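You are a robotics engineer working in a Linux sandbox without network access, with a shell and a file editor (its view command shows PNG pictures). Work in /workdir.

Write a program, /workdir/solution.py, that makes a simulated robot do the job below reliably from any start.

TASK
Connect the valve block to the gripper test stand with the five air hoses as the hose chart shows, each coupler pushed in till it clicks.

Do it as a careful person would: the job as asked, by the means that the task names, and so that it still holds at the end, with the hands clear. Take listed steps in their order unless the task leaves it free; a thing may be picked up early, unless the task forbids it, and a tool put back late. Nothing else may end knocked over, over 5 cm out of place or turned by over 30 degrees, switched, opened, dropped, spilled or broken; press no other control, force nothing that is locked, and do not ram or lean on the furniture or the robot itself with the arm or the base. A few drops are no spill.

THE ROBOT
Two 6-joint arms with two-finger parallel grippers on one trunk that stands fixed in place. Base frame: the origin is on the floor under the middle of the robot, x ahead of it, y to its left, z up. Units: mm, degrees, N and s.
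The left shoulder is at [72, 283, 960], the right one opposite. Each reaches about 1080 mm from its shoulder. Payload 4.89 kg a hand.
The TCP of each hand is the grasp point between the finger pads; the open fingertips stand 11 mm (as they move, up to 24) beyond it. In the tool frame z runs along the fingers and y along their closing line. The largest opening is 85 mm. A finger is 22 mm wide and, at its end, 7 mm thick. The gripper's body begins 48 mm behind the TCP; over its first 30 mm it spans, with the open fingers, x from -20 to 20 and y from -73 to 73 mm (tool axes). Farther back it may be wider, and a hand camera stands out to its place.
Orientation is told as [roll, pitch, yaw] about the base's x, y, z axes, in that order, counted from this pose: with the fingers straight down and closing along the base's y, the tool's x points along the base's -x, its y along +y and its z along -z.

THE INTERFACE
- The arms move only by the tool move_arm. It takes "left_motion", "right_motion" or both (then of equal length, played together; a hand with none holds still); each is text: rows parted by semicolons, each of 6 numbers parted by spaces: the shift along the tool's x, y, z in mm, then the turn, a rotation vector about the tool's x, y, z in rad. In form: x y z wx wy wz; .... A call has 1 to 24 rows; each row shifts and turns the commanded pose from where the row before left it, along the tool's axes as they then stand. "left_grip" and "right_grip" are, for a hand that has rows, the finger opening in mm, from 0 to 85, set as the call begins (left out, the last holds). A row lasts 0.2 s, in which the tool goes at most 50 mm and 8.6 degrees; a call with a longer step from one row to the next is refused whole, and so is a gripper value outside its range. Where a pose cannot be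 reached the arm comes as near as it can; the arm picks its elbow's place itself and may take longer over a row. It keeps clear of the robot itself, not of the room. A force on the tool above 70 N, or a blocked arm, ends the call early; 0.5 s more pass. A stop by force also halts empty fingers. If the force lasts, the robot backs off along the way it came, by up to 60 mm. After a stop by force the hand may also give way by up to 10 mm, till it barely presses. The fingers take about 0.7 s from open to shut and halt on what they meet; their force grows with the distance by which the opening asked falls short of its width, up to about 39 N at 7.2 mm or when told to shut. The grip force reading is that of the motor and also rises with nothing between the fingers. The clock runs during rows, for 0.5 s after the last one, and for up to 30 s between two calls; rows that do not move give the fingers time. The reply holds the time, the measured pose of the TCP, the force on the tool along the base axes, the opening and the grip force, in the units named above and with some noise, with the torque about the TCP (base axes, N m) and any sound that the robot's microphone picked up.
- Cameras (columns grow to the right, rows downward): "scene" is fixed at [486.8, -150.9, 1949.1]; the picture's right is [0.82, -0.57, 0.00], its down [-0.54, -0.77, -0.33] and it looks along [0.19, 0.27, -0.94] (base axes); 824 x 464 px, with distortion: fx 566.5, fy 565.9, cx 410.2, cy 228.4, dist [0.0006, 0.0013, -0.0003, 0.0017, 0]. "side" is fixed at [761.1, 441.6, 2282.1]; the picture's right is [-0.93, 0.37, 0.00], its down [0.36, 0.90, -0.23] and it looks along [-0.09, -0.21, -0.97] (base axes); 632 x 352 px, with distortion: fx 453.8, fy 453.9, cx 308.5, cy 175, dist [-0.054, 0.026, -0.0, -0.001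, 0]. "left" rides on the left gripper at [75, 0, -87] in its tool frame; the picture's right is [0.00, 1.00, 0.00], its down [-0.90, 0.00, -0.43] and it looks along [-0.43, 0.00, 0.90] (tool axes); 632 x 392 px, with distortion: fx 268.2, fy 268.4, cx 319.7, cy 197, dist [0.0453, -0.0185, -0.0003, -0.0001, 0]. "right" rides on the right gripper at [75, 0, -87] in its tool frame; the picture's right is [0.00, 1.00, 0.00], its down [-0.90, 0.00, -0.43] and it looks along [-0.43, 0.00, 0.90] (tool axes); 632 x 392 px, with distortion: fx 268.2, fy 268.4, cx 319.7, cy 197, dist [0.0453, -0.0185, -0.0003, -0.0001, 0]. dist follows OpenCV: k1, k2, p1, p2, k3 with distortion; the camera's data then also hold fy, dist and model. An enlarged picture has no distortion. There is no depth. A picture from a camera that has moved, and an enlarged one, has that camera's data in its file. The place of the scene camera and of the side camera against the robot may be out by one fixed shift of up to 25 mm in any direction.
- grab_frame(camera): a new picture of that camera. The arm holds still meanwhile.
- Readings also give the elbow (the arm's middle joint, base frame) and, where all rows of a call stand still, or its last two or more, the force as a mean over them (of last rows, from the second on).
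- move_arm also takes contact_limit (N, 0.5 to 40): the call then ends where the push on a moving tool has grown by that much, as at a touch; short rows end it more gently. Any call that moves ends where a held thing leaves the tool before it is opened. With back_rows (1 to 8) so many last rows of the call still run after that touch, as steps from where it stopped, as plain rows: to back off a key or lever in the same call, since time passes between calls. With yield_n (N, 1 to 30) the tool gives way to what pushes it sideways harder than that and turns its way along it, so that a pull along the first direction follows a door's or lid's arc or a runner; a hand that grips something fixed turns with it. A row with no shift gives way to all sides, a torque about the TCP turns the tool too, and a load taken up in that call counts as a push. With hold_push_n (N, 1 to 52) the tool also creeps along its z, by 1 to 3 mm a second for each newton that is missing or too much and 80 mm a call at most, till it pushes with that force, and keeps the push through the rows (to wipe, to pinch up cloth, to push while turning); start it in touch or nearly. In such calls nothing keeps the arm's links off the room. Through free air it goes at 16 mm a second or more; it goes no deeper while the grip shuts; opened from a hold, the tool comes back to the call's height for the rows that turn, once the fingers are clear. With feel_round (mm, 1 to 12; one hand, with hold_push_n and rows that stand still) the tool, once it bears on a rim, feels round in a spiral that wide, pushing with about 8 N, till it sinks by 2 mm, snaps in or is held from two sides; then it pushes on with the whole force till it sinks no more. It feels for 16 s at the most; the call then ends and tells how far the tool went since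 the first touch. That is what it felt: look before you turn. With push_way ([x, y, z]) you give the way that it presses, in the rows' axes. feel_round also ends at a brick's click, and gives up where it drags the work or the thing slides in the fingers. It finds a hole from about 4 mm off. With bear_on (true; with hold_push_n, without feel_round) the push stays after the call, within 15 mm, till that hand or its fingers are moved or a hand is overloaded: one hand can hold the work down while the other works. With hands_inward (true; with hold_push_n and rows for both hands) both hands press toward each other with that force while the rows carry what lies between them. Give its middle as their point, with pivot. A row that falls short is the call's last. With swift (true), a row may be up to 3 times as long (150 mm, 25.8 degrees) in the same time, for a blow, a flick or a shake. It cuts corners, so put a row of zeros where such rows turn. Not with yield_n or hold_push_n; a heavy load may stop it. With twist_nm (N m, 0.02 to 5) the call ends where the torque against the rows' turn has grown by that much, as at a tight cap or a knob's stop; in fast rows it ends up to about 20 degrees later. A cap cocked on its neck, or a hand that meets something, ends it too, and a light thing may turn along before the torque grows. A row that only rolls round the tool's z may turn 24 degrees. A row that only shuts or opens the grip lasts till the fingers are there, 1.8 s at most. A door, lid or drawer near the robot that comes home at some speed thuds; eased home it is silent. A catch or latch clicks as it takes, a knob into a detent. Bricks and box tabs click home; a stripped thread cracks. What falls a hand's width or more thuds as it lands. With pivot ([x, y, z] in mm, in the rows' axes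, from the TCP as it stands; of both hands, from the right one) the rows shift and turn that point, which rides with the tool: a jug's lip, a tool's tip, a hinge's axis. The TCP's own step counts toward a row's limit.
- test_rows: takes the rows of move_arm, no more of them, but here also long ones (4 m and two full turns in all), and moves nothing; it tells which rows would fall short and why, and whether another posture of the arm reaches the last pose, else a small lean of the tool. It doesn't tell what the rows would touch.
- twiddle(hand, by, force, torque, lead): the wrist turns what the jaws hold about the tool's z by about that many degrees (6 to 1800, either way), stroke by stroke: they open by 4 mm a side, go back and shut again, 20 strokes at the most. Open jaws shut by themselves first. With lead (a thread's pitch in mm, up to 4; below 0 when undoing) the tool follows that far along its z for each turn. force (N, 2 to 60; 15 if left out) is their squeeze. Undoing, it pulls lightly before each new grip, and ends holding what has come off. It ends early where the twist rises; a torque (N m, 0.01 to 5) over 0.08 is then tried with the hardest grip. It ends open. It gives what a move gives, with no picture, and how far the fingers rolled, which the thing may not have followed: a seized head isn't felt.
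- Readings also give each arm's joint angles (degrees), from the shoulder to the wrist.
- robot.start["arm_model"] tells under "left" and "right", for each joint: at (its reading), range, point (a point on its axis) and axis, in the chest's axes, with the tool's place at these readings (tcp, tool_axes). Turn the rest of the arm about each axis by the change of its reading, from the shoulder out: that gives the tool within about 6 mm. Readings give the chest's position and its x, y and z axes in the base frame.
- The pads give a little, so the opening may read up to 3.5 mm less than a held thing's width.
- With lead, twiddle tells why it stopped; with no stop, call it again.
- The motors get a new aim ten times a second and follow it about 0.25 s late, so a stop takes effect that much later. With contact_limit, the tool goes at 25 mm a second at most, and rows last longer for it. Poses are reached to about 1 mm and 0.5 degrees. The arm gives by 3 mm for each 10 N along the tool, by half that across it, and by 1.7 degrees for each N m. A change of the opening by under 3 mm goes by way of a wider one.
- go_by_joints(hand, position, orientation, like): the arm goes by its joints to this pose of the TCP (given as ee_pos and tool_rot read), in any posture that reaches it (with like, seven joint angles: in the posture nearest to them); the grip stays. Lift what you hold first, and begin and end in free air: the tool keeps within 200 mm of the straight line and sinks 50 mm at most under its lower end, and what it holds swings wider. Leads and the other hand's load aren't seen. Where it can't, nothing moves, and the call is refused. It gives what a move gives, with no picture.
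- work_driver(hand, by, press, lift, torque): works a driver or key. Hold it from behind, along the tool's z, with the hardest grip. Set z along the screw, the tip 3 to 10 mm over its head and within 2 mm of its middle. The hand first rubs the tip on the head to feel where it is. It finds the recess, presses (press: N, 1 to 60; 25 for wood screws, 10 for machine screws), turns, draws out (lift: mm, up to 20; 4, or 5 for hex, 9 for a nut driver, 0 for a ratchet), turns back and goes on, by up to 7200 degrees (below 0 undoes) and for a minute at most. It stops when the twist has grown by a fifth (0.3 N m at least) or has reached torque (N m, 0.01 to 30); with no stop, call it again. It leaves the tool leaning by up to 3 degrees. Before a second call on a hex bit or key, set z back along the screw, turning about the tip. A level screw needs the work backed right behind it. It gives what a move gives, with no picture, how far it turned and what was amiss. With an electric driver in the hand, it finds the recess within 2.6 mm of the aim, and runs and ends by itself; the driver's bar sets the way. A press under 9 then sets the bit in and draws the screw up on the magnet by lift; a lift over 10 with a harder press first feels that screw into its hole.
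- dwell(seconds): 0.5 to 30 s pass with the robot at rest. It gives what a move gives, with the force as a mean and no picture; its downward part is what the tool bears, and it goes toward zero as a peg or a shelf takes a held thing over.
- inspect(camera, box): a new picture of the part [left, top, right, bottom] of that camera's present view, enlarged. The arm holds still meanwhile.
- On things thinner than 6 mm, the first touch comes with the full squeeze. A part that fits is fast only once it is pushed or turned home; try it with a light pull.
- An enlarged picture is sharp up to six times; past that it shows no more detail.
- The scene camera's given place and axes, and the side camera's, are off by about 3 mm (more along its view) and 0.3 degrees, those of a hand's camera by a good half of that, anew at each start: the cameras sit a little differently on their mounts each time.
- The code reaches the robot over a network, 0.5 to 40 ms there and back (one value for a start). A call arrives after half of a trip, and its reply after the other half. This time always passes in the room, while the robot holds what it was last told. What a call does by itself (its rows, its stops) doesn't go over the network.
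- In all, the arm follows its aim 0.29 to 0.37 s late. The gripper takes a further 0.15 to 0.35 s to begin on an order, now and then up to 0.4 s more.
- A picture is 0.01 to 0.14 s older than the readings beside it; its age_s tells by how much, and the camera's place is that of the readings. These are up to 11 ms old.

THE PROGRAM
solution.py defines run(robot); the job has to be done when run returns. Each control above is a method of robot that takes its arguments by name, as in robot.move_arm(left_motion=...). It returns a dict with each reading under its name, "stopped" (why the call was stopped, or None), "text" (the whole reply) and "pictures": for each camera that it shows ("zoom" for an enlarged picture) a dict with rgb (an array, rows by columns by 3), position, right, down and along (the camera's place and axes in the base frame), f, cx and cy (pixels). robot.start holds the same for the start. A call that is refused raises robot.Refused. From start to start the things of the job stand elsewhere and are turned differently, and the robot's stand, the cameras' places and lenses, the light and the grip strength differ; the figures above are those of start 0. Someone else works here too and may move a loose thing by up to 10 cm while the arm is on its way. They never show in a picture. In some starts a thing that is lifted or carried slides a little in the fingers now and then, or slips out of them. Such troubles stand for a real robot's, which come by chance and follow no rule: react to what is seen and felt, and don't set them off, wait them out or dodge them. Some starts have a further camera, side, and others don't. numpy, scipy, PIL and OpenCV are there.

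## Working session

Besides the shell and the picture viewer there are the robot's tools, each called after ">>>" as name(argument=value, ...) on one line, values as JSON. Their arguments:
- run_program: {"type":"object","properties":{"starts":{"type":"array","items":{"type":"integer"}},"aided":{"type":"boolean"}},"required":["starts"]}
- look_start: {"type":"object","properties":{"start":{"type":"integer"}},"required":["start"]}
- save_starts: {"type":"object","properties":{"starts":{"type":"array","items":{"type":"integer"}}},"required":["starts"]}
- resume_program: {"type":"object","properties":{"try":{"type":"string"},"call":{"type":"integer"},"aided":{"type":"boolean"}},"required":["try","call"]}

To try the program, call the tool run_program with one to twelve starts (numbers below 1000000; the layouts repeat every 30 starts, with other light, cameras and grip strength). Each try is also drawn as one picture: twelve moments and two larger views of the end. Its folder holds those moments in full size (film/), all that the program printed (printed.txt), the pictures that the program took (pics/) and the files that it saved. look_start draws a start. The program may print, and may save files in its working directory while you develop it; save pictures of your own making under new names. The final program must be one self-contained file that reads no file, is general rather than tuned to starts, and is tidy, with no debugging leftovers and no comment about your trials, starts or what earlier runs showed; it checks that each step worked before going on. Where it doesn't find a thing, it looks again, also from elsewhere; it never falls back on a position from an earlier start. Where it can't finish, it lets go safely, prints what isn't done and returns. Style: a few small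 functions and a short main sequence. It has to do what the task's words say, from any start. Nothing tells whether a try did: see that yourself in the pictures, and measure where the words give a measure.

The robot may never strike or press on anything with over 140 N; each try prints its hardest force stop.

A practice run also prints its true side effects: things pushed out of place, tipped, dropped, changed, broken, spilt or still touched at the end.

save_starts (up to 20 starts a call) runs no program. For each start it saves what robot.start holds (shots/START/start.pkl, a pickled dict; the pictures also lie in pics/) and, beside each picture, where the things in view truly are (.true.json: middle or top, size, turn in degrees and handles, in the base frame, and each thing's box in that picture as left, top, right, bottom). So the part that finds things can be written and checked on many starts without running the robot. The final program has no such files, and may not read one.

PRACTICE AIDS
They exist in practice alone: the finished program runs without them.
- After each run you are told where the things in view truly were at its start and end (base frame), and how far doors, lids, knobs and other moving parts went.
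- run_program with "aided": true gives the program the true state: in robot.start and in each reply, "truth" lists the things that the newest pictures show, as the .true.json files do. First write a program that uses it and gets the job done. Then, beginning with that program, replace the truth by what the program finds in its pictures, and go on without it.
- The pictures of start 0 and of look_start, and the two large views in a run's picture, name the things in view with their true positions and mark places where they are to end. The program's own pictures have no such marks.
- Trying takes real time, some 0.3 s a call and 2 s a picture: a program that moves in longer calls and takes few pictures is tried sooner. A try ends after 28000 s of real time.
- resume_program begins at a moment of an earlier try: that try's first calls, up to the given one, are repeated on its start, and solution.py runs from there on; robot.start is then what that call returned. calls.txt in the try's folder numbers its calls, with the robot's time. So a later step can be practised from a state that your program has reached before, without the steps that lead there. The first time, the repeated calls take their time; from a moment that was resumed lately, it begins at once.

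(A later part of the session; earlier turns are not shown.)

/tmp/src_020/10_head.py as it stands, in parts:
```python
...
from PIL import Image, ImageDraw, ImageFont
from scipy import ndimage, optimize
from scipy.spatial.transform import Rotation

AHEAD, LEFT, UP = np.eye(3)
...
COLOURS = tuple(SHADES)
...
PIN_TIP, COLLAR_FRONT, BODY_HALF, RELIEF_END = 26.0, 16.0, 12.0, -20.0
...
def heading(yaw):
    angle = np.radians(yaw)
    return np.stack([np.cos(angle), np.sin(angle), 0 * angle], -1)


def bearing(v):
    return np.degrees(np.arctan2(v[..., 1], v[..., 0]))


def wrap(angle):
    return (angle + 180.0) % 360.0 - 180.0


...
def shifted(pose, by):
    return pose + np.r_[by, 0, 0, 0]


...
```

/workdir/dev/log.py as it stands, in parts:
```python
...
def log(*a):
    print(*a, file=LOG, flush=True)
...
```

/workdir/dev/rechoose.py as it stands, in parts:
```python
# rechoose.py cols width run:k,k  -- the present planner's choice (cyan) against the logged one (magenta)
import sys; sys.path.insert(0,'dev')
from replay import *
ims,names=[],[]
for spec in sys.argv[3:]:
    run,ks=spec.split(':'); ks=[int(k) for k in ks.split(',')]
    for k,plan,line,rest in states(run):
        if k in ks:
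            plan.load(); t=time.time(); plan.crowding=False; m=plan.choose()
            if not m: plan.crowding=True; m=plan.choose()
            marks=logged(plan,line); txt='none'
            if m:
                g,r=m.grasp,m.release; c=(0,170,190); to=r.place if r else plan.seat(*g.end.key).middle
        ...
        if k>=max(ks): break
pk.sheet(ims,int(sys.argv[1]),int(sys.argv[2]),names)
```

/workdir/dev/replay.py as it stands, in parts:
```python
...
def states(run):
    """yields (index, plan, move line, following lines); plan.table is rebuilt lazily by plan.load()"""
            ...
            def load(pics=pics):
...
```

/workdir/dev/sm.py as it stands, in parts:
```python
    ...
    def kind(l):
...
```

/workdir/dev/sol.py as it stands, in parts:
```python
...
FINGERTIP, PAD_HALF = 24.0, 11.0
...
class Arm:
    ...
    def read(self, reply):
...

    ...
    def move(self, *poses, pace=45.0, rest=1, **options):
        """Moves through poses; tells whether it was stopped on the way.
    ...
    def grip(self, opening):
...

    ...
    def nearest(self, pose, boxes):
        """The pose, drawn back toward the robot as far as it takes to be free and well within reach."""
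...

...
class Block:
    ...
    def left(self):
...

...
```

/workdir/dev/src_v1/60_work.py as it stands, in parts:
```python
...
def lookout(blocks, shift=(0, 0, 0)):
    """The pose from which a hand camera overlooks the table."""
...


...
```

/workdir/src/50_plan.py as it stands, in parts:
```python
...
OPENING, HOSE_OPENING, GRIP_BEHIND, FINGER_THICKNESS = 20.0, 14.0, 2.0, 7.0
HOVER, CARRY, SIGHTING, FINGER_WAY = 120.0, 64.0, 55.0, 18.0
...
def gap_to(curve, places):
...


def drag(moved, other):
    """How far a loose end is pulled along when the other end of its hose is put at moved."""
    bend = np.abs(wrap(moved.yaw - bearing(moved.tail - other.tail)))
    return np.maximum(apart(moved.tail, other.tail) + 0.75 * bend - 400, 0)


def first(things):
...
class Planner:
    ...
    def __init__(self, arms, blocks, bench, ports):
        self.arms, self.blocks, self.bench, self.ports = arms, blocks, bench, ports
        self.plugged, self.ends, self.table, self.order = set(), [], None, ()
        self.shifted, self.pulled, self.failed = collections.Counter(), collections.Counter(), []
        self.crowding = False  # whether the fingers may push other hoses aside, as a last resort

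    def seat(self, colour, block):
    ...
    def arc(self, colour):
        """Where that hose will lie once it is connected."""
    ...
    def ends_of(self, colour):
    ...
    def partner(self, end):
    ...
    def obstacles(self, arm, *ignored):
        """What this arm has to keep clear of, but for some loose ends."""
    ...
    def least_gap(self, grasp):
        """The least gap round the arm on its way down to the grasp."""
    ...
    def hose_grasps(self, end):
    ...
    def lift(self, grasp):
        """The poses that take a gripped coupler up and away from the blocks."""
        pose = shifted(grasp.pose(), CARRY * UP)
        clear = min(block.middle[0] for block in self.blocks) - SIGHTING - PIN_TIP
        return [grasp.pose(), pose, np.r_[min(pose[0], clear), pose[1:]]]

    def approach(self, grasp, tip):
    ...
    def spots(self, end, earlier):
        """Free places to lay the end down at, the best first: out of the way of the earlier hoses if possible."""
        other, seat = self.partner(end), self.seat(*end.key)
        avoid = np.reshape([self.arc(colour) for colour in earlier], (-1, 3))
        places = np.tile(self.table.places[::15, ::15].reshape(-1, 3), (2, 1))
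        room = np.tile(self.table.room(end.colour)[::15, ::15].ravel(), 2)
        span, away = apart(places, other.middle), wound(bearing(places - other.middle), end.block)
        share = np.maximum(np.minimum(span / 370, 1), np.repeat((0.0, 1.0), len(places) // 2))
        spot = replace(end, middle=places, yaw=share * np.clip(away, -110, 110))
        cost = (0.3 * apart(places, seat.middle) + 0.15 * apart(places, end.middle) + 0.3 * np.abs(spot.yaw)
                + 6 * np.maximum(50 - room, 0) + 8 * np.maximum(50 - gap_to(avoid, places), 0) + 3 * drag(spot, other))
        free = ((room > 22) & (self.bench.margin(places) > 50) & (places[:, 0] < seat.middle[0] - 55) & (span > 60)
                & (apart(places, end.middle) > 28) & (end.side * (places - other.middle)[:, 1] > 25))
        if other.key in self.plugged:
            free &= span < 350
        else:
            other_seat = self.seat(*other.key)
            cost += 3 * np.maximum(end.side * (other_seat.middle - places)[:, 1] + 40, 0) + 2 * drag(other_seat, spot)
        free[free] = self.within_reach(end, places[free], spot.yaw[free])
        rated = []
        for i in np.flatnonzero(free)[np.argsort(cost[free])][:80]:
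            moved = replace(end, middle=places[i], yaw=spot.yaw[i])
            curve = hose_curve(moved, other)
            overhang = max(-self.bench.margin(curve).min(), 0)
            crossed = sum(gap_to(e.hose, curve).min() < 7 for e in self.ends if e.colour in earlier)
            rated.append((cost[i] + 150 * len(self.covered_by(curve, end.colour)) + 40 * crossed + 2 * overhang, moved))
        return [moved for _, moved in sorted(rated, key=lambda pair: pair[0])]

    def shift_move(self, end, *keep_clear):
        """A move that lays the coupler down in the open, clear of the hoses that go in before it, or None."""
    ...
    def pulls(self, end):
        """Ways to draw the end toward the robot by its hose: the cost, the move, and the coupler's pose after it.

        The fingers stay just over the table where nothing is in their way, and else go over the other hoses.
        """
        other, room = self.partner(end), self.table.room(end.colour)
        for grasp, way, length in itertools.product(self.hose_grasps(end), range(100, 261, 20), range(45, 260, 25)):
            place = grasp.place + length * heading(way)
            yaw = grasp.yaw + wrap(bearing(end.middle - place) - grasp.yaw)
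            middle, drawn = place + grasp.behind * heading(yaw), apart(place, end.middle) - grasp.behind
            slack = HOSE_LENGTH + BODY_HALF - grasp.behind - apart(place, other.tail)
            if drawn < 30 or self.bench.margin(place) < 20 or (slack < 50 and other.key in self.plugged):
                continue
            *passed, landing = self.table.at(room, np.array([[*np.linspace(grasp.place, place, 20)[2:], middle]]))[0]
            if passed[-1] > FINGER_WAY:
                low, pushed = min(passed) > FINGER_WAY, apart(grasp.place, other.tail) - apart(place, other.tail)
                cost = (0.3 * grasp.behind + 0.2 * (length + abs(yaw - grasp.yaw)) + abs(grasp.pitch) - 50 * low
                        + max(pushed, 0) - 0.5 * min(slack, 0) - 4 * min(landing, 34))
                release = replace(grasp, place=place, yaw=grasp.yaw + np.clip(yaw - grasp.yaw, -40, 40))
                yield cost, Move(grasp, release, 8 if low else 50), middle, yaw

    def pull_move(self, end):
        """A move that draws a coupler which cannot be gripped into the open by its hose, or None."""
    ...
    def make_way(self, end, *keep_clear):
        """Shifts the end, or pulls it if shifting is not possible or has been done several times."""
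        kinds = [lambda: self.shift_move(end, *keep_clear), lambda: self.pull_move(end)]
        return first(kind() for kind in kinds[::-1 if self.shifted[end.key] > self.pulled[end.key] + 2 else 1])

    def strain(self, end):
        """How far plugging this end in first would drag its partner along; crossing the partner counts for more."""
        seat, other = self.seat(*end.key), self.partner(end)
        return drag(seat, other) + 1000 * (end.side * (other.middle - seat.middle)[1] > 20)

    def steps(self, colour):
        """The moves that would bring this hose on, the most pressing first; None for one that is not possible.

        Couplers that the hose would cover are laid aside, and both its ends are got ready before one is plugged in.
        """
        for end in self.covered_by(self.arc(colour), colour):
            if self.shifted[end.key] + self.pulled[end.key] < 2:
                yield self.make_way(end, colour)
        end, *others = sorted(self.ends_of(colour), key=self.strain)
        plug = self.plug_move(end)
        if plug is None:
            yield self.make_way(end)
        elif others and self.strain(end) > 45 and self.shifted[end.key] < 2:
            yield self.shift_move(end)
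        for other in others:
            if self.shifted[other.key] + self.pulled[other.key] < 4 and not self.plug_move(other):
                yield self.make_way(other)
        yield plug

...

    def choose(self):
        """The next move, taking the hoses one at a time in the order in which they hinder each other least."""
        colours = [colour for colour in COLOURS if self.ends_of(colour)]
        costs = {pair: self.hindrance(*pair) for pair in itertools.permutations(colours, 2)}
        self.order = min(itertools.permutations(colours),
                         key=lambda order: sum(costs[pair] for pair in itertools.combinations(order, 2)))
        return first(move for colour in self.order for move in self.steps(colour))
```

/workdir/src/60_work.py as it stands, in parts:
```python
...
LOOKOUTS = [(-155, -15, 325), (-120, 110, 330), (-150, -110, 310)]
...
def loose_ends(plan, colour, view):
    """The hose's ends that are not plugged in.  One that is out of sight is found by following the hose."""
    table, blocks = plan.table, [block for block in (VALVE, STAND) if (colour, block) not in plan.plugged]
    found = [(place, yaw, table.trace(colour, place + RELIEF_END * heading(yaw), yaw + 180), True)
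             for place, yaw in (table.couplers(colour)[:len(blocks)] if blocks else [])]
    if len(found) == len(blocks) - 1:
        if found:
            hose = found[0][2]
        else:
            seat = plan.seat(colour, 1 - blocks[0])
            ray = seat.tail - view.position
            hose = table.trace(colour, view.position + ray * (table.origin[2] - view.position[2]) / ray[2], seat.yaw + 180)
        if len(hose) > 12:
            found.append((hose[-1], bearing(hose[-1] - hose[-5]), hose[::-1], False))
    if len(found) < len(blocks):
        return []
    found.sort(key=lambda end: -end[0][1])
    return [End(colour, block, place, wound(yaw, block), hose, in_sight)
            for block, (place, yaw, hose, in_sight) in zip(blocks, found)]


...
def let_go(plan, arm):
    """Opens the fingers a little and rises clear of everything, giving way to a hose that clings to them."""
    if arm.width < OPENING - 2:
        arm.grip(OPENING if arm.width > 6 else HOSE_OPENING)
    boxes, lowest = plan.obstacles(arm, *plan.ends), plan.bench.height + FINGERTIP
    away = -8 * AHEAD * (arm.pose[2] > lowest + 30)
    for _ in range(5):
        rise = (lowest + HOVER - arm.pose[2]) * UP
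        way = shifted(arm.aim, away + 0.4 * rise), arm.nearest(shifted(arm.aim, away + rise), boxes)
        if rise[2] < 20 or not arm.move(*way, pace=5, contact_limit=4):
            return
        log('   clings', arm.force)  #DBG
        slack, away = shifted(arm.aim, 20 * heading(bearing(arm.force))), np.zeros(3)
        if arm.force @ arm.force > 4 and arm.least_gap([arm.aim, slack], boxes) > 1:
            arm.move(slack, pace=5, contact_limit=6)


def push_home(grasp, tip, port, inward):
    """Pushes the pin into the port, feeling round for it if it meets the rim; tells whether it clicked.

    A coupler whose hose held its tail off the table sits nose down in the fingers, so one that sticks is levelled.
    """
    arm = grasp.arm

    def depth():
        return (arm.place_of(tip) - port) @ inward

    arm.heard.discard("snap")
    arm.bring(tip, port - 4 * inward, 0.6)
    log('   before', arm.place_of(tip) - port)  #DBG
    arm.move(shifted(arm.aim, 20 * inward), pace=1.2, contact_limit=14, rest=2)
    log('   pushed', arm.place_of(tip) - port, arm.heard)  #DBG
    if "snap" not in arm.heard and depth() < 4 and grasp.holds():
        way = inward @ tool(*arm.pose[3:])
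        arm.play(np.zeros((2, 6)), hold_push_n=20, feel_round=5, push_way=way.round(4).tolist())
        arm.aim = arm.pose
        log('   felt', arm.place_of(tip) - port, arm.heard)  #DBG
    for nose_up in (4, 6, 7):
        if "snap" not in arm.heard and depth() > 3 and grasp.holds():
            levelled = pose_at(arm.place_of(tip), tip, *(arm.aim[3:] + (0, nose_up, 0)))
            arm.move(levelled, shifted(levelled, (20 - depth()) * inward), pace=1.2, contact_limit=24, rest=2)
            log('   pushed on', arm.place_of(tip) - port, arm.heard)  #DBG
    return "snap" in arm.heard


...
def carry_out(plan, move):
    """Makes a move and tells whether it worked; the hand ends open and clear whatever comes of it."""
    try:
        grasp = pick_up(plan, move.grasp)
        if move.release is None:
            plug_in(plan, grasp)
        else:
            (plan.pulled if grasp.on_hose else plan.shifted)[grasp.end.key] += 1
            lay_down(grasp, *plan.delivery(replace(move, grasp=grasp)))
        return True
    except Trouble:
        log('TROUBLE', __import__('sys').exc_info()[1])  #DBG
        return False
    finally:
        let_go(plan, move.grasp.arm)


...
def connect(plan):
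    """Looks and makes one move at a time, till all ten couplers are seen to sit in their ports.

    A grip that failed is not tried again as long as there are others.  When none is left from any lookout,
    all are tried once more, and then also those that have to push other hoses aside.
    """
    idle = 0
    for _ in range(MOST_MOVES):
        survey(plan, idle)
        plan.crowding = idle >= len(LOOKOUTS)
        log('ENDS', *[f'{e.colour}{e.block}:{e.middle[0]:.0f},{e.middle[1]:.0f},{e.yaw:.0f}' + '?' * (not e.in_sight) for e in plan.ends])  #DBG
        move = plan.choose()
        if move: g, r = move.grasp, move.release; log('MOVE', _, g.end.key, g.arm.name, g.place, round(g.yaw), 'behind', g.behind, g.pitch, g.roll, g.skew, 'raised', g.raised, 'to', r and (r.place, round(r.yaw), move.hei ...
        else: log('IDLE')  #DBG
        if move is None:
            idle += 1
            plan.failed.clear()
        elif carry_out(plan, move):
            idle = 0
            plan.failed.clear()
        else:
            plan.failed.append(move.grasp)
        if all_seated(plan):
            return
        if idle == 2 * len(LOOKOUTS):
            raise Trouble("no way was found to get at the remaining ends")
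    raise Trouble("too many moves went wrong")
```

View /workdir/v/x.png

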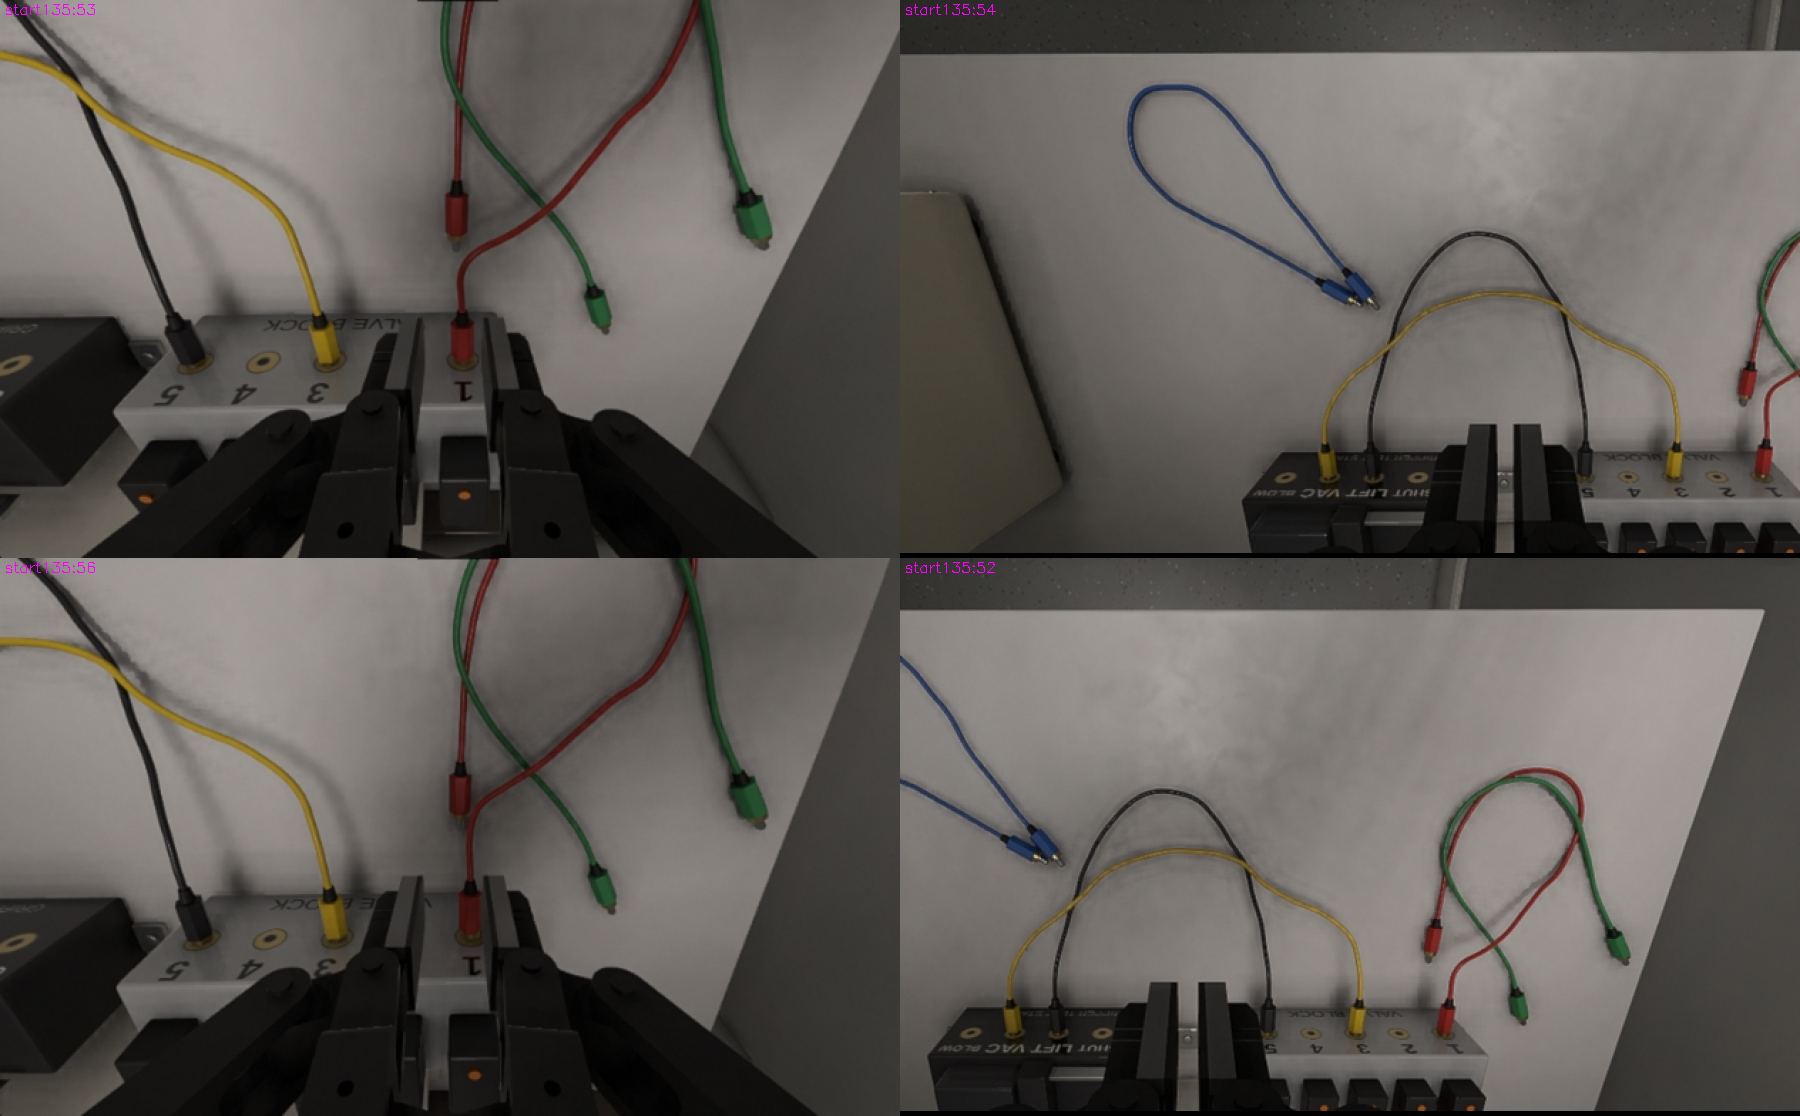

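```bash
cd /workdir; cp -r src /tmp/src_021; python3 - <<'EOF'
import re
def sub(f,a,b,n=1):
    s=open(f).read(); assert s.count(a)==n,(f,a,s.count(a)); open(f,'w').write(s.replace(a,b))
H,P,W='src/10_head.py','src/50_plan.py','src/60_work.py'
sub(H,"from scipy import ndimage, optimize\n","from scipy import ndimage, optimize, spatial\n")
sub(P,'''def drag(moved, other):''','''def gap_to_hull(curves, places):
    """How far places lie outside the area that the curves span."""
    if not curves:
        return np.full(len(places), np.inf)
    sides = spatial.ConvexHull(np.concatenate(curves)[:, :2]).equations
    return (places[:, :2] @ sides[:, :2].T + sides[:, 2]).max(1)


def turning(curve):
    """By how much a curve turns to the left along its way."""
    return wrap(np.diff(bearing(np.diff(curve, axis=0)))).sum()


def drag(moved, other):''')
sub(P,'''        self.shifted, self.pulled, self.failed = collections.Counter(), collections.Counter(), []
''','''        self.moved, self.failed = {key: [] for key in ports}, []
''')
sub(P,'''        pose = shifted(grasp.pose(), CARRY * UP)
        clear = min(block.middle[0] for block in self.blocks) - SIGHTING - PIN_TIP
        return [grasp.pose(), pose, np.r_[min(pose[0], clear), pose[1:]]]
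''','''        drawn_back = shifted(grasp.pose(), 18 * (UP - heading(grasp.yaw)))
        pose = shifted(drawn_back, (CARRY - 18) * UP)
        clear = min(block.middle[0] for block in self.blocks) - SIGHTING - PIN_TIP
        return [grasp.pose(), drawn_back, pose, np.r_[min(pose[0], clear), pose[1:]]]
''')
sub(P,'''"""The poses that take a gripped coupler up and away from the blocks."""''','''"""The poses that take a gripped coupler out from under any hose over its pin, up, and off the blocks."""''')
sub(P,'''        """Free places to lay the end down at, the best first: out of the way of the earlier hoses if possible."""
        other, seat = self.partner(end), self.seat(*end.key)
        avoid = np.reshape([self.arc(colour) for colour in earlier], (-1, 3))
''','''        """Free places to lay the end down at, the best first: new ones, away from where the earlier hoses hang."""
        other, seat = self.partner(end), self.seat(*end.key)
        arcs = [self.arc(colour) for colour in COLOURS if colour in earlier or not self.ends_of(colour)]
        tried = np.reshape([move.release.place for move in self.moved[end.key]], (-1, 3))
''')
sub(P,'''                + 6 * np.maximum(50 - room, 0) + 8 * np.maximum(50 - gap_to(avoid, places), 0) + 3 * drag(spot, other))
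''','''                + 6 * np.maximum(50 - room, 0) + 8 * np.maximum(50 - gap_to_hull(arcs, places), 0)
                + 3 * drag(spot, other) + 2 * np.maximum(90 - gap_to(tried, places), 0))
''')
sub(P,'''        """Ways to draw the end toward the robot by its hose: the cost, the move, and the coupler's pose after it.
''','''        """Ways to draw the end along by its hose: the cost, the move, and the coupler's pose after it.
''')
sub(P,'''        for grasp, way, length in itertools.product(self.hose_grasps(end), range(100, 261, 20), range(45, 260, 25)):
''','''        ways = range(-80, 81, 20) if end.middle[0] < self.bench.front + 30 else range(100, 261, 20)
        for grasp, way, length in itertools.product(self.hose_grasps(end), ways, range(45, 260, 25)):
''')
sub(P,'''        """Shifts the end, or pulls it if shifting is not possible or has been done several times."""
        kinds = [lambda: self.shift_move(end, *keep_clear), lambda: self.pull_move(end)]
        return first(kind() for kind in kinds[::-1 if self.shifted[end.key] > self.pulled[end.key] + 2 else 1])
''','''        """Shifts the end, or pulls it if shifting is not possible or has been done several times."""
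        kinds = [lambda: self.shift_move(end, *keep_clear), lambda: self.pull_move(end)]
        return first(kind() for kind in kinds[::-1 if self.shifts(end) > 2 + len(self.moved[end.key]) / 2 else 1])

    def shifts(self, end):
        return sum(not move.grasp.on_hose for move in self.moved[end.key])
''')
sub(P,'''        """How far plugging this end in first would drag its partner along; crossing the partner counts for more."""
        seat, other = self.seat(*end.key), self.partner(end)
        return drag(seat, other) + 1000 * (end.side * (other.middle - seat.middle)[1] > 20)
''','''        """How far plugging this end in first would drag its partner along; passing over it counts for more."""
        seat, other = self.seat(*end.key), self.partner(end)
        ahead, aside, _ = seat.middle - other.middle
        return drag(seat, other) + 1000 * (end.side * aside < 55 - 0.3 * np.clip(ahead, 50, 250))
''')
sub(P,"if self.shifted[end.key] + self.pulled[end.key] < 2:","if len(self.moved[end.key]) < 2:")
sub(P,"and self.shifted[end.key] < 2:","and self.shifts(end) < 2:")
sub(P,"if self.shifted[other.key] + self.pulled[other.key] < 4 and","if len(self.moved[other.key]) < 4 and")
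sub(P,'''    def choose(self):
        """The next move, taking the hoses one at a time in the order in which they hinder each other least."""
''','''    def choose(self, stuck):
        """The next move, taking the hoses one at a time in the order in which they hinder each other least.

        When stuck once, the fingers may push other hoses aside; when stuck twice, a begun hose is left for later.
        """
        self.crowding = stuck == 1
''')
sub(P,'''        return first(move for colour in self.order for move in self.steps(colour))
''','''        begun = [colour for colour in self.order if len(self.ends_of(colour)) == 1 and stuck < 2]
        return first(move for colour in begun or self.order for move in self.steps(colour))
''')
sub(P,"        self.crowding = False  # whether the fingers may push other hoses aside, as a last resort\n","        self.crowding = False\n")
sub(W,'''    """The hose's ends that are not plugged in.  One that is out of sight is found by following the hose."""
''','''    """The hose's ends that are not plugged in.  One that is out of sight is found by following the hose.

    The end for the valve block is the one that lies to the left, and from which the hose bends to the left.
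    """
''')
sub(W,"found.sort(key=lambda end: -end[0][1])","found.sort(key=lambda end: -end[0][1] - 0.5 * turning(end[2]))")
sub(W,'''    if arm.width < OPENING - 2:
        arm.grip(OPENING if arm.width > 6 else HOSE_OPENING)
    boxes, lowest = plan.obstacles(arm, *plan.ends), plan.bench.height + FINGERTIP
    away = -8 * AHEAD * (arm.pose[2] > lowest + 30)
    for _ in range(5):
        rise = (lowest + HOVER - arm.pose[2]) * UP
        way = shifted(arm.aim, away + 0.4 * rise), arm.nearest(shifted(arm.aim, away + rise), boxes)
''','''    boxes, lowest = plan.obstacles(arm, *plan.ends), plan.bench.height + FINGERTIP
    if arm.width < OPENING - 2:
        arm.grip(OPENING + 14 * (arm.width < 6 and arm.least_gap([arm.aim], boxes) > 10))
    if arm.pose[2] > lowest + 30:
        arm.move(shifted(arm.aim, -7 * AHEAD), pace=5, contact_limit=4)
    for _ in range(5):
        rise = (lowest + HOVER - arm.pose[2]) * UP
        way = shifted(arm.aim, 0.4 * rise), arm.nearest(shifted(arm.aim, rise), boxes)
''')
sub(W,"        slack, away = shifted(arm.aim, 20 * heading(bearing(arm.force))), np.zeros(3)\n","        slack = shifted(arm.aim, 20 * heading(bearing(arm.force)))\n")
sub(W,"(20 - depth()) * inward","(17 - depth()) * inward")
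sub(W,"            (plan.pulled if grasp.on_hose else plan.shifted)[grasp.end.key] += 1\n","            plan.moved[grasp.end.key].append(move)\n")
sub(W,'''    A grip that failed is not tried again as long as there are others.  When none is left from any lookout,
    all are tried once more, and then also those that have to push other hoses aside.
''','''    A grip that failed is not tried again as long as there are others from any lookout.
''')
sub(W,"        plan.crowding = idle >= len(LOOKOUTS)\n","")
sub(W,"move = plan.choose()","move = plan.choose(stuck=idle // len(LOOKOUTS))")
sub(W,'''        if move is None:
            idle += 1
            plan.failed.clear()
        elif carry_out(plan, move):
            idle = 0
            plan.failed.clear()
        else:
            plan.failed.append(move.grasp)
''','''        if move and not carry_out(plan, move):
            plan.failed.append(move.grasp)
        else:
            idle = 0 if move else idle + 1
            if idle % len(LOOKOUTS) == 0:
                plan.failed.clear()
''')
sub(W,"if idle == 2 * len(LOOKOUTS):","if idle == 3 * len(LOOKOUTS):")
EOF
grep -n collections src/*.py; cat dev/t_reach.py | head -30; sed -n 1,30p dev/t_seat.py
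```

```text
src/10_head.py:6:import collections
import sys; sys.path.insert(0,'dev')
from t_map import *
run='012_start17'; f=view(run,1); bl0=[fit_block(b,sight_rings(f,b)) for b in find_blocks(f)]
bench0=find_bench(view(run,7),*bl0)
arms=[Arm(Fake(None),n) for n in ('left','right')]
def world(dx,dy):
    d=np.array([dx,dy,0.]); bl=[Block(b.middle+d,b.yaw) for b in bl0]
    bench=Bench(bench0.height,bench0.front+dx,bench0.back+dx,bench0.right+dy,bench0.left+dy,[replace(x,origin=x.origin+d) for x in bench0.boxes])
    return Planner(arms,bl,bench,{})
def table(name,fn,arm=0):
    o=[]
    for dx in (0,50,100):
        for dy in (0,50,100):
            plan=world(dx,dy); pose=fn(plan); boxes=plan.obstacles(arms[arm])
            c=[arms[arm].clearance(pose[None],[x])[0] for x in boxes]; r=arms[arm].route(arms[arm].home,pose,boxes)
            o.append(f'{min(c):4.0f}/{int(np.argmin(c)):<2d}{len(r or [])}')
    print(f'{name:28s}',*o)
if __name__=='__main__':
  for off in LOOKOUTS+[(-165,-15,300),(-170,-15,320),(-180,-15,330),(-170,110,320),(-190,-100,300)]: table(f'look {off}',lambda p:pose_at(between(p.blocks)+off,pitch=-5))
  for b in (0,1):
    for s in SIGHTS: table(f'sight {b} {s}',lambda p:facing(p.blocks[b],*s))
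  for s in SIGHTS: table(f'right sight {s}',lambda p:facing(p.blocks[1],*s),1)
  for off in [(-180, 0, 235), (-180, 70, 250), (-180, -70, 250), (-240, 0, 260)]: table(f'chart {off}',lambda p:pose_at(between(p.blocks)+off,pitch=60))
  for s in (0,1000,2001,30002): 
    d=pickle.load(open(f'shots/{s}/start.pkl','rb')); print(d['chest position'],d['arm_model']['left']['point'][0])
import sys,re; sys.path.insert(0,'dev')
from t_map import *
import sol
sol.log=lambda *a:print(*a)
def setup(run):
    L=open(f'runs/{run}/log.txt').read(); line=L[L.index('SETUP'):].split('\n')[0]
    bl=[Block(np.array(eval('['+m[0]+']')),float(m[1])) for m in re.findall(r'middle=array\(\[(.*?)\]\), yaw=np.float64\((.*?)\)',line)]
    mounts=[np.array(m.split(),float) for m in re.findall(r'\[([-\d. ]+)\]',line)[-2:]]
    h,front,left,right=map(float,line.split()[-4:]); foot=(bl[0].middle+bl[1].middle)/2-50*UP; depth=foot[0]-front; l=left-foot[1]; r=foot[1]-right
    boxes = [Box(foot, 0, (-depth, -r - LAMP_BOX[0], 0), (150, -r, LAMP_BOX[1])),Box(foot, 0, (-depth, -r - LAMP_BOX[0], 0), (150, -r - LAMP_HANDLE[0], LAMP_HANDLE[1])),
             Box(foot, 0, (-1000, l + WALL_GAP, 0), (1000, 2000, 2000)),Box(foot, 0, (135, -2000, 0), (1000, 2000, 2000)),Box(foot, 0, (-70, -2000, HEADROOM), (1000, -115, 2000))]
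    bench=Bench(h,front,foot[0]+120,right,left,boxes)
    arms=[Arm(Fake(None),n) for n in ('left','right')]; ports={}
    for a,m in zip(arms,mounts): a.mount=m
    for i,(c,j) in enumerate(zip(("red","blue","yellow","green","black"),(1,0,3,4,2))): ports[c,0],ports[c,1]=i,j
    return Planner(arms,bl,bench,ports)
def look(plan,run,n):
    d=pk.load(run,n); a=plan.arms[d['side']=='right']; a.robot=Fake(d)
    a.read({a.name+'_ee_pos':d['ee'],a.name+'_tool_rot':d['rot'],a.name+'_gripper_width':d['width'],'text':'',a.name+'_ft_force':[0,0,0]}); return a.look()
if __name__=='__main__':
  for spec in sys.argv[1:]:
    run,ns=spec.split(':'); plan=setup(run)
    for n in ns.split(','):
        b=int(n[0]=='s'); v=look(plan,run,int(n[1:])); v.hide(plan.blocks[b].boxes()[0].corners())
        print(n,[is_seated(plan,plan.seat(c,b),v) for c in COLOURS])
```

```bash
cd /workdir; python3 - <<'EOF'
def sub(f,a,b,n=1):
    s=open(f).read(); assert s.count(a)==n,(f,a,s.count(a)); open(f,'w').write(s.replace(a,b))
H,P,W='src/10_head.py','src/50_plan.py','src/60_work.py'
sub(P,"{key: [] for key in ports}, []","collections.defaultdict(list), []")
sub(P,'''        return first(kind() for kind in kinds[::-1 if self.shifts(end) > 2 + len(self.moved[end.key]) / 2 else 1])

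    def shifts(self, end):
        return sum(not move.grasp.on_hose for move in self.moved[end.key])
''','''        shifts = sum(not move.grasp.on_hose for move in self.moved[end.key][-3:])
        return first(kind() for kind in kinds[::-1 if shifts == 3 else 1])
''')
sub(P,"and self.shifts(end) < 2:","and len(self.moved[end.key]) < 4:")
sub('dev/rechoose.py',"plan.crowding=False; m=plan.choose()","m=plan.choose(0)")
sub('dev/rechoose.py',"if not m: plan.crowding=True; m=plan.choose()","if not m: m=plan.choose(1)")
EOF
./mk.sh; python3 dev/rechoose.py 4 490 021_start135:9,15,17,20,40 021_start142:17,35 021_start130:5,7 021_start145:14,15 021_start140:10
```

```text
35:9 ('red', 1) left P p6 sk0 h64  ('red', 'blue', 'green') 0.0
35:15 ('red', 1) left P p6 sk0 h64  ('red', 'blue', 'green') 0.0
35:17 ('red', 1) left P p6 sk0 h64  ('red', 'blue', 'green') 0.0
35:20 ('red', 1) left P p6 sk0 h64  ('red', 'blue', 'green') 0.0
35:40 ('blue', 1) left h p0 sk180 h8  ('blue', 'green') 1.5
42:17 ('green', 1) left s p0 sk0 h64  ('green',) 0.8
42:35 ('green', 1) right r p0 sk0 h64  ('green',) 0.2
30:5 ('yellow', 0) left s p20 sk0 h64  ('yellow', 'blue', 'green') 0.6
30:7 ('yellow', 0) left h p0 sk0 h50  ('yellow', 'blue', 'green') 0.4
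45:14 ('green', 0) left P p14 sk0 h64  ('green',) 0.0
45:15 ('green', 1) left h p0 sk0 h8  ('green',) 0.2
40:10 ('blue', 0) left r p0 sk0 h64  ('blue', 'yellow', 'green') 0.4
```

View /workdir/v/x.png

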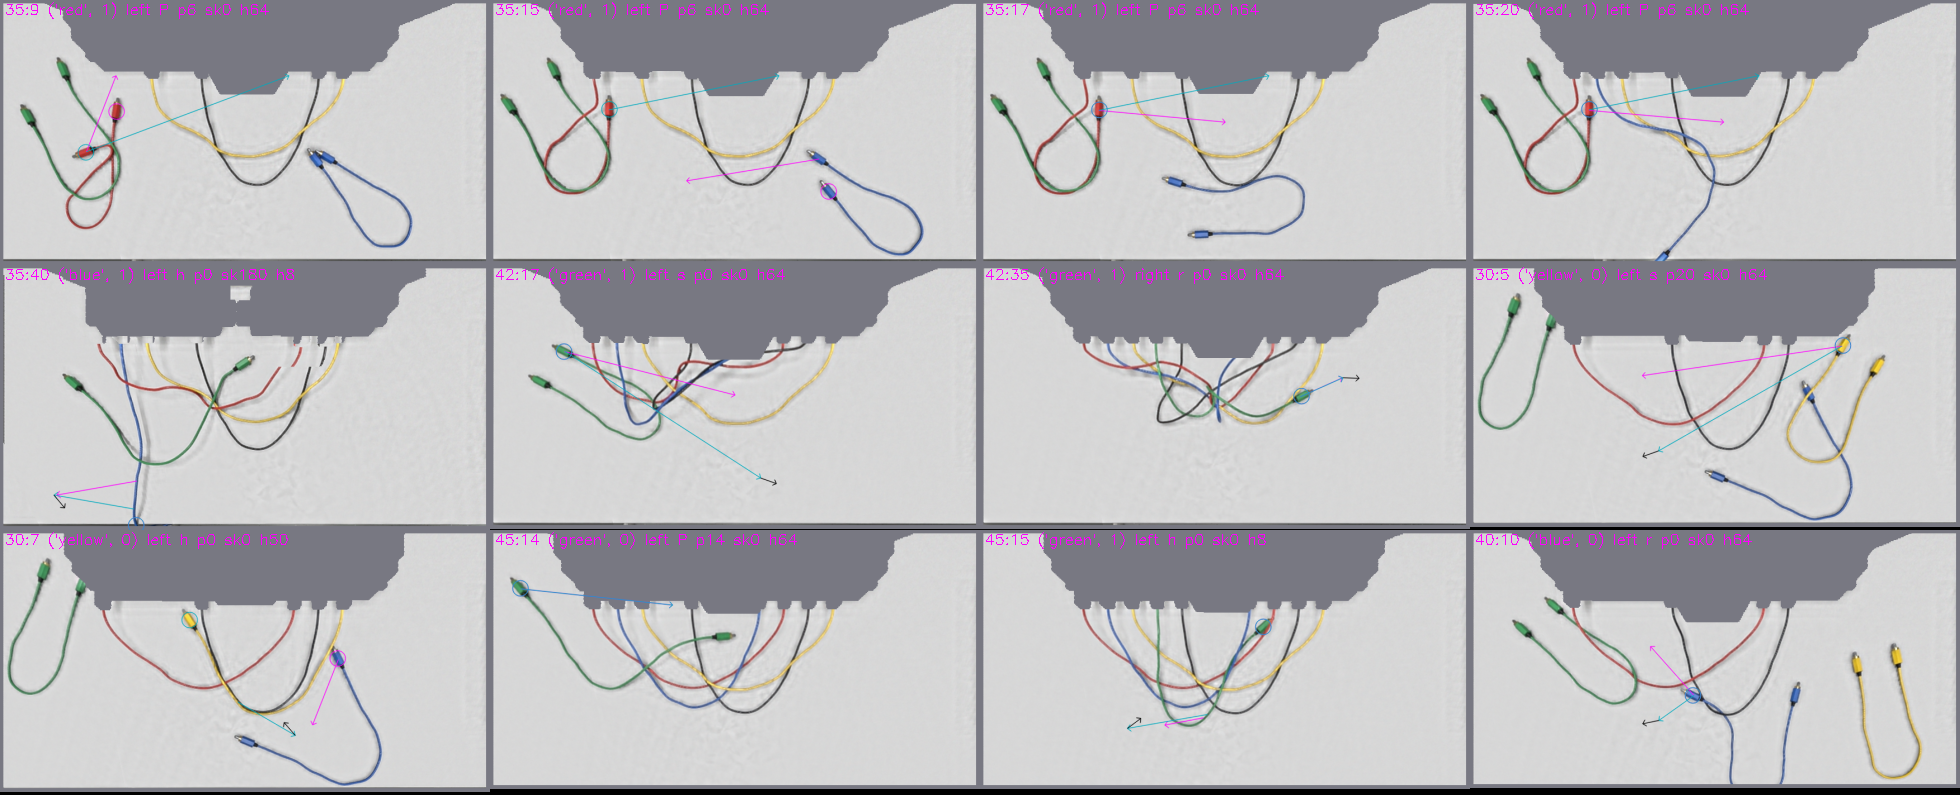

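```bash
cd /workdir; cat > dev/cache_ends.py <<'EOF'
# caches the ends found at each survey of runs
import sys; sys.path.insert(0,'dev')
from replay import *
import os,pickle
os.makedirs('/tmp/ends',exist_ok=True)
for run in sys.argv[1:]:
    out=[]
    if 'ENDS' not in open(f'runs/{run}/log.txt').read(): continue
    for k,plan,line,rest in states(run):
        if k>26: break
        if not any((c,0) not in plan.plugged and (c,1) not in plan.plugged for c in COLOURS): break
        plan.load(); out.append((k,[(e.colour,e.block,e.middle,e.yaw,e.hose,e.in_sight) for e in plan.ends],line,any('TROUBLE' in l for l in rest)))
    pickle.dump(out,open(f'/tmp/ends/{run}.pk','wb'))
EOF
cd runs; A=$(ls -d 021_*); B=$(ls -d 020_*); cd ..; time (OMP_NUM_THREADS=1 python3 dev/cache_ends.py $A & OMP_NUM_THREADS=1 python3 dev/cache_ends.py $B; wait)
cat > dev/st_roles.py <<'EOF'
import sys,glob,pickle; sys.path.insert(0,'dev')
from sol import *
n=0
for f in sorted(glob.glob('/tmp/ends/*.pk')):
    for k,ends,line,tr in pickle.load(open(f,'rb')):
        for c in COLOURS:
            e=[x for x in ends if x[0]==c]
            if len(e)==2:
                n+=1; t=[turning(x[4]) for x in e]
                if e[0][2][1]<e[1][2][1] or t[0]-t[1]<60: print(f[10:-3],k,c,[round(x[2][1]) for x in e],np.round(t),[len(x[4]) for x in e],[x[5] for x in e])
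print(n)
EOF
python3 dev/st_roles.py
```

```text
Still running in the background as job /tmp/bash_jobs.1000/2ffc086a34a8 (pid 5498).
```

```bash
cat /tmp/bash_jobs.1000/2ffc086a34a8/stdout | tail -70; cat /tmp/bash_jobs.1000/2ffc086a34a8/stderr
```

```text
021_start120 12 yellow [-45, -293] [-18. -12.] [25, 20] [True, True]
021_start128 0 blue [-23, -89] [ -0. -45.] [30, 38] [True, True]
021_start129 0 blue [66, 3] [0. 0.] [1, 31] [True, True]
021_start129 1 blue [72, -91] [ 0. 30.] [25, 31] [True, True]
021_start129 2 blue [116, -93] [12. 15.] [24, 32] [True, True]
021_start129 3 blue [117, -58] [-12.  45.] [24, 35] [True, True]
021_start129 4 blue [122, -21] [-21.  78.] [20, 27] [True, True]
021_start129 5 blue [130, -69] [15. 24.] [23, 41] [True, True]
021_start129 6 blue [129, -69] [21. 21.] [23, 40] [True, True]
021_start129 7 blue [130, -70] [21. 21.] [23, 41] [True, True]
021_start130 8 blue [69, -70] [-6. 36.] [16, 21] [True, True]
021_start134 0 yellow [-201, -266] [27.  3.] [38, 30] [True, True]
021_start134 1 yellow [-201, -266] [24.  0.] [38, 30] [True, True]
021_start134 2 yellow [-201, -266] [27.  3.] [38, 30] [True, True]
021_start134 3 yellow [-201, -266] [24.  0.] [38, 30] [True, True]
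021_start134 4 yellow [-201, -267] [27.  6.] [38, 30] [True, True]
021_start134 5 yellow [-201, -266] [24. -6.] [38, 30] [True, True]
021_start134 6 yellow [-201, -267] [24.  3.] [38, 30] [True, True]
021_start134 7 yellow [-201, -266] [24. -6.] [38, 30] [True, True]
021_start134 8 yellow [-201, -266] [24.  3.] [38, 30] [True, True]
021_start134 9 yellow [-201, -266] [24.  0.] [38, 30] [True, True]
021_start134 10 yellow [-201, -266] [24.  0.] [38, 30] [True, True]
021_start134 11 yellow [-201, -266] [24.  3.] [38, 30] [True, True]
021_start134 12 yellow [-53, -267] [ -6. -27.] [37, 31] [True, True]
021_start135 9 red [290, 345] [ -90. -204.] [22, 88] [True, True]
021_start135 13 blue [-108, -90] [ 195. -195.] [88, 88] [True, True]
021_start135 14 blue [-108, -89] [ 195. -195.] [88, 88] [True, True]
021_start135 15 blue [-108, -89] [ 195. -195.] [88, 88] [True, True]
021_start135 16 blue [102, 148] [ 159. -162.] [88, 88] [True, True]
021_start135 17 blue [102, 150] [ 162. -162.] [88, 88] [True, True]
021_start135 18 blue [102, 149] [ 162. -162.] [88, 88] [True, True]
021_start140 8 blue [98, -86] [-60.  -3.] [36, 30] [True, True]
021_start140 9 blue [98, -86] [-60.   0.] [36, 29] [True, True]
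021_start140 10 blue [97, -86] [-54.  -6.] [36, 29] [True, True]
021_start140 15 yellow [-55, -300] [-21. -18.] [21, 15] [True, True]
021_start140 23 green [382, -8] [ 30. -27.] [88, 88] [True, True]
021_start142 18 green [373, 75] [30. 87.] [88, 23] [True, True]
021_start142 19 green [372, 74] [30. 93.] [88, 24] [True, True]
021_start144 1 yellow [-165, -234] [ 33. -21.] [31, 39] [True, True]
021_start144 1 blue [298, -116] [ 27. -27.] [88, 88] [True, True]
021_start144 6 yellow [-165, -234] [ 30. -27.] [31, 39] [True, True]
021_start144 10 yellow [-165, -234] [ 30. -27.] [31, 39] [True, True]
021_start145 0 blue [121, 50] [  6. -15.] [32, 34] [True, True]
021_start145 2 blue [125, -48] [-15.  -6.] [23, 37] [True, True]
021_start145 3 blue [125, -49] [-12.  -3.] [23, 37] [True, True]
021_start145 4 blue [122, -49] [-15.  -3.] [23, 37] [True, True]
021_start145 5 blue [124, -48] [-18.  -9.] [23, 37] [True, True]
021_start145 6 blue [125, -48] [-18.  -6.] [23, 37] [True, True]
021_start145 11 yellow [-2, -274] [-15. -18.] [26, 19] [True, True]
021_start146 0 black [161, 89] [12. -3.] [31, 30] [True, True]
021_start146 1 red [140, 188] [132. -15.] [23, 30] [True, True]
021_start146 1 black [162, 89] [27. -3.] [30, 30] [True, True]
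021_start146 2 red [129, 188] [105. -15.] [19, 29] [True, True]
021_start146 2 black [160, 89] [ 0. 27.] [18, 31] [True, True]
021_start146 3 red [129, 187] [108. -21.] [19, 29] [True, True]
021_start146 3 black [160, 89] [ 0. 27.] [18, 30] [True, True]
021_start146 4 red [133, 188] [120. -15.] [22, 29] [True, True]
021_start146 5 red [136, 188] [120. -12.] [23, 29] [True, True]
021_start146 6 red [137, 188] [117. -15.] [22, 29] [True, True]
021_start146 7 red [260, 137] [ -6. 132.] [25, 23] [True, True]
021_start146 8 red [260, 144] [ -3. 111.] [25, 23] [True, True]
021_start146 9 red [260, 143] [ -6. 111.] [25, 23] [True, True]
021_start146 10 red [260, 143] [ -3. 111.] [25, 24] [True, True]
021_start146 11 red [260, 143] [ -6. 114.] [25, 23] [True, True]
021_start146 12 red [260, 143] [ -6. 111.] [25, 23] [True, True]
021_start146 13 red [261, 143] [ -6. 111.] [25, 23] [True, True]
021_start146 16 green [380, -18] [ 30. -24.] [88, 88] [True, True]
021_start149 0 black [219, 146] [ 24. -24.] [36, 37] [True, True]
021_start149 1 black [216, 170] [-9.  3.] [37, 27] [True, True]
1081

real	11m7.232s
user	17m50.632s
sys	1m2.451s
```

```bash
cd /workdir; python3 dev/replay.py 3 650 021_start146:0,1,4,7 021_start135:7,8,9,12,13
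```

```text
['46:0', '46:1', '46:4', '46:7', '35:7', '35:8', '35:9', '35:12', '35:13']
```

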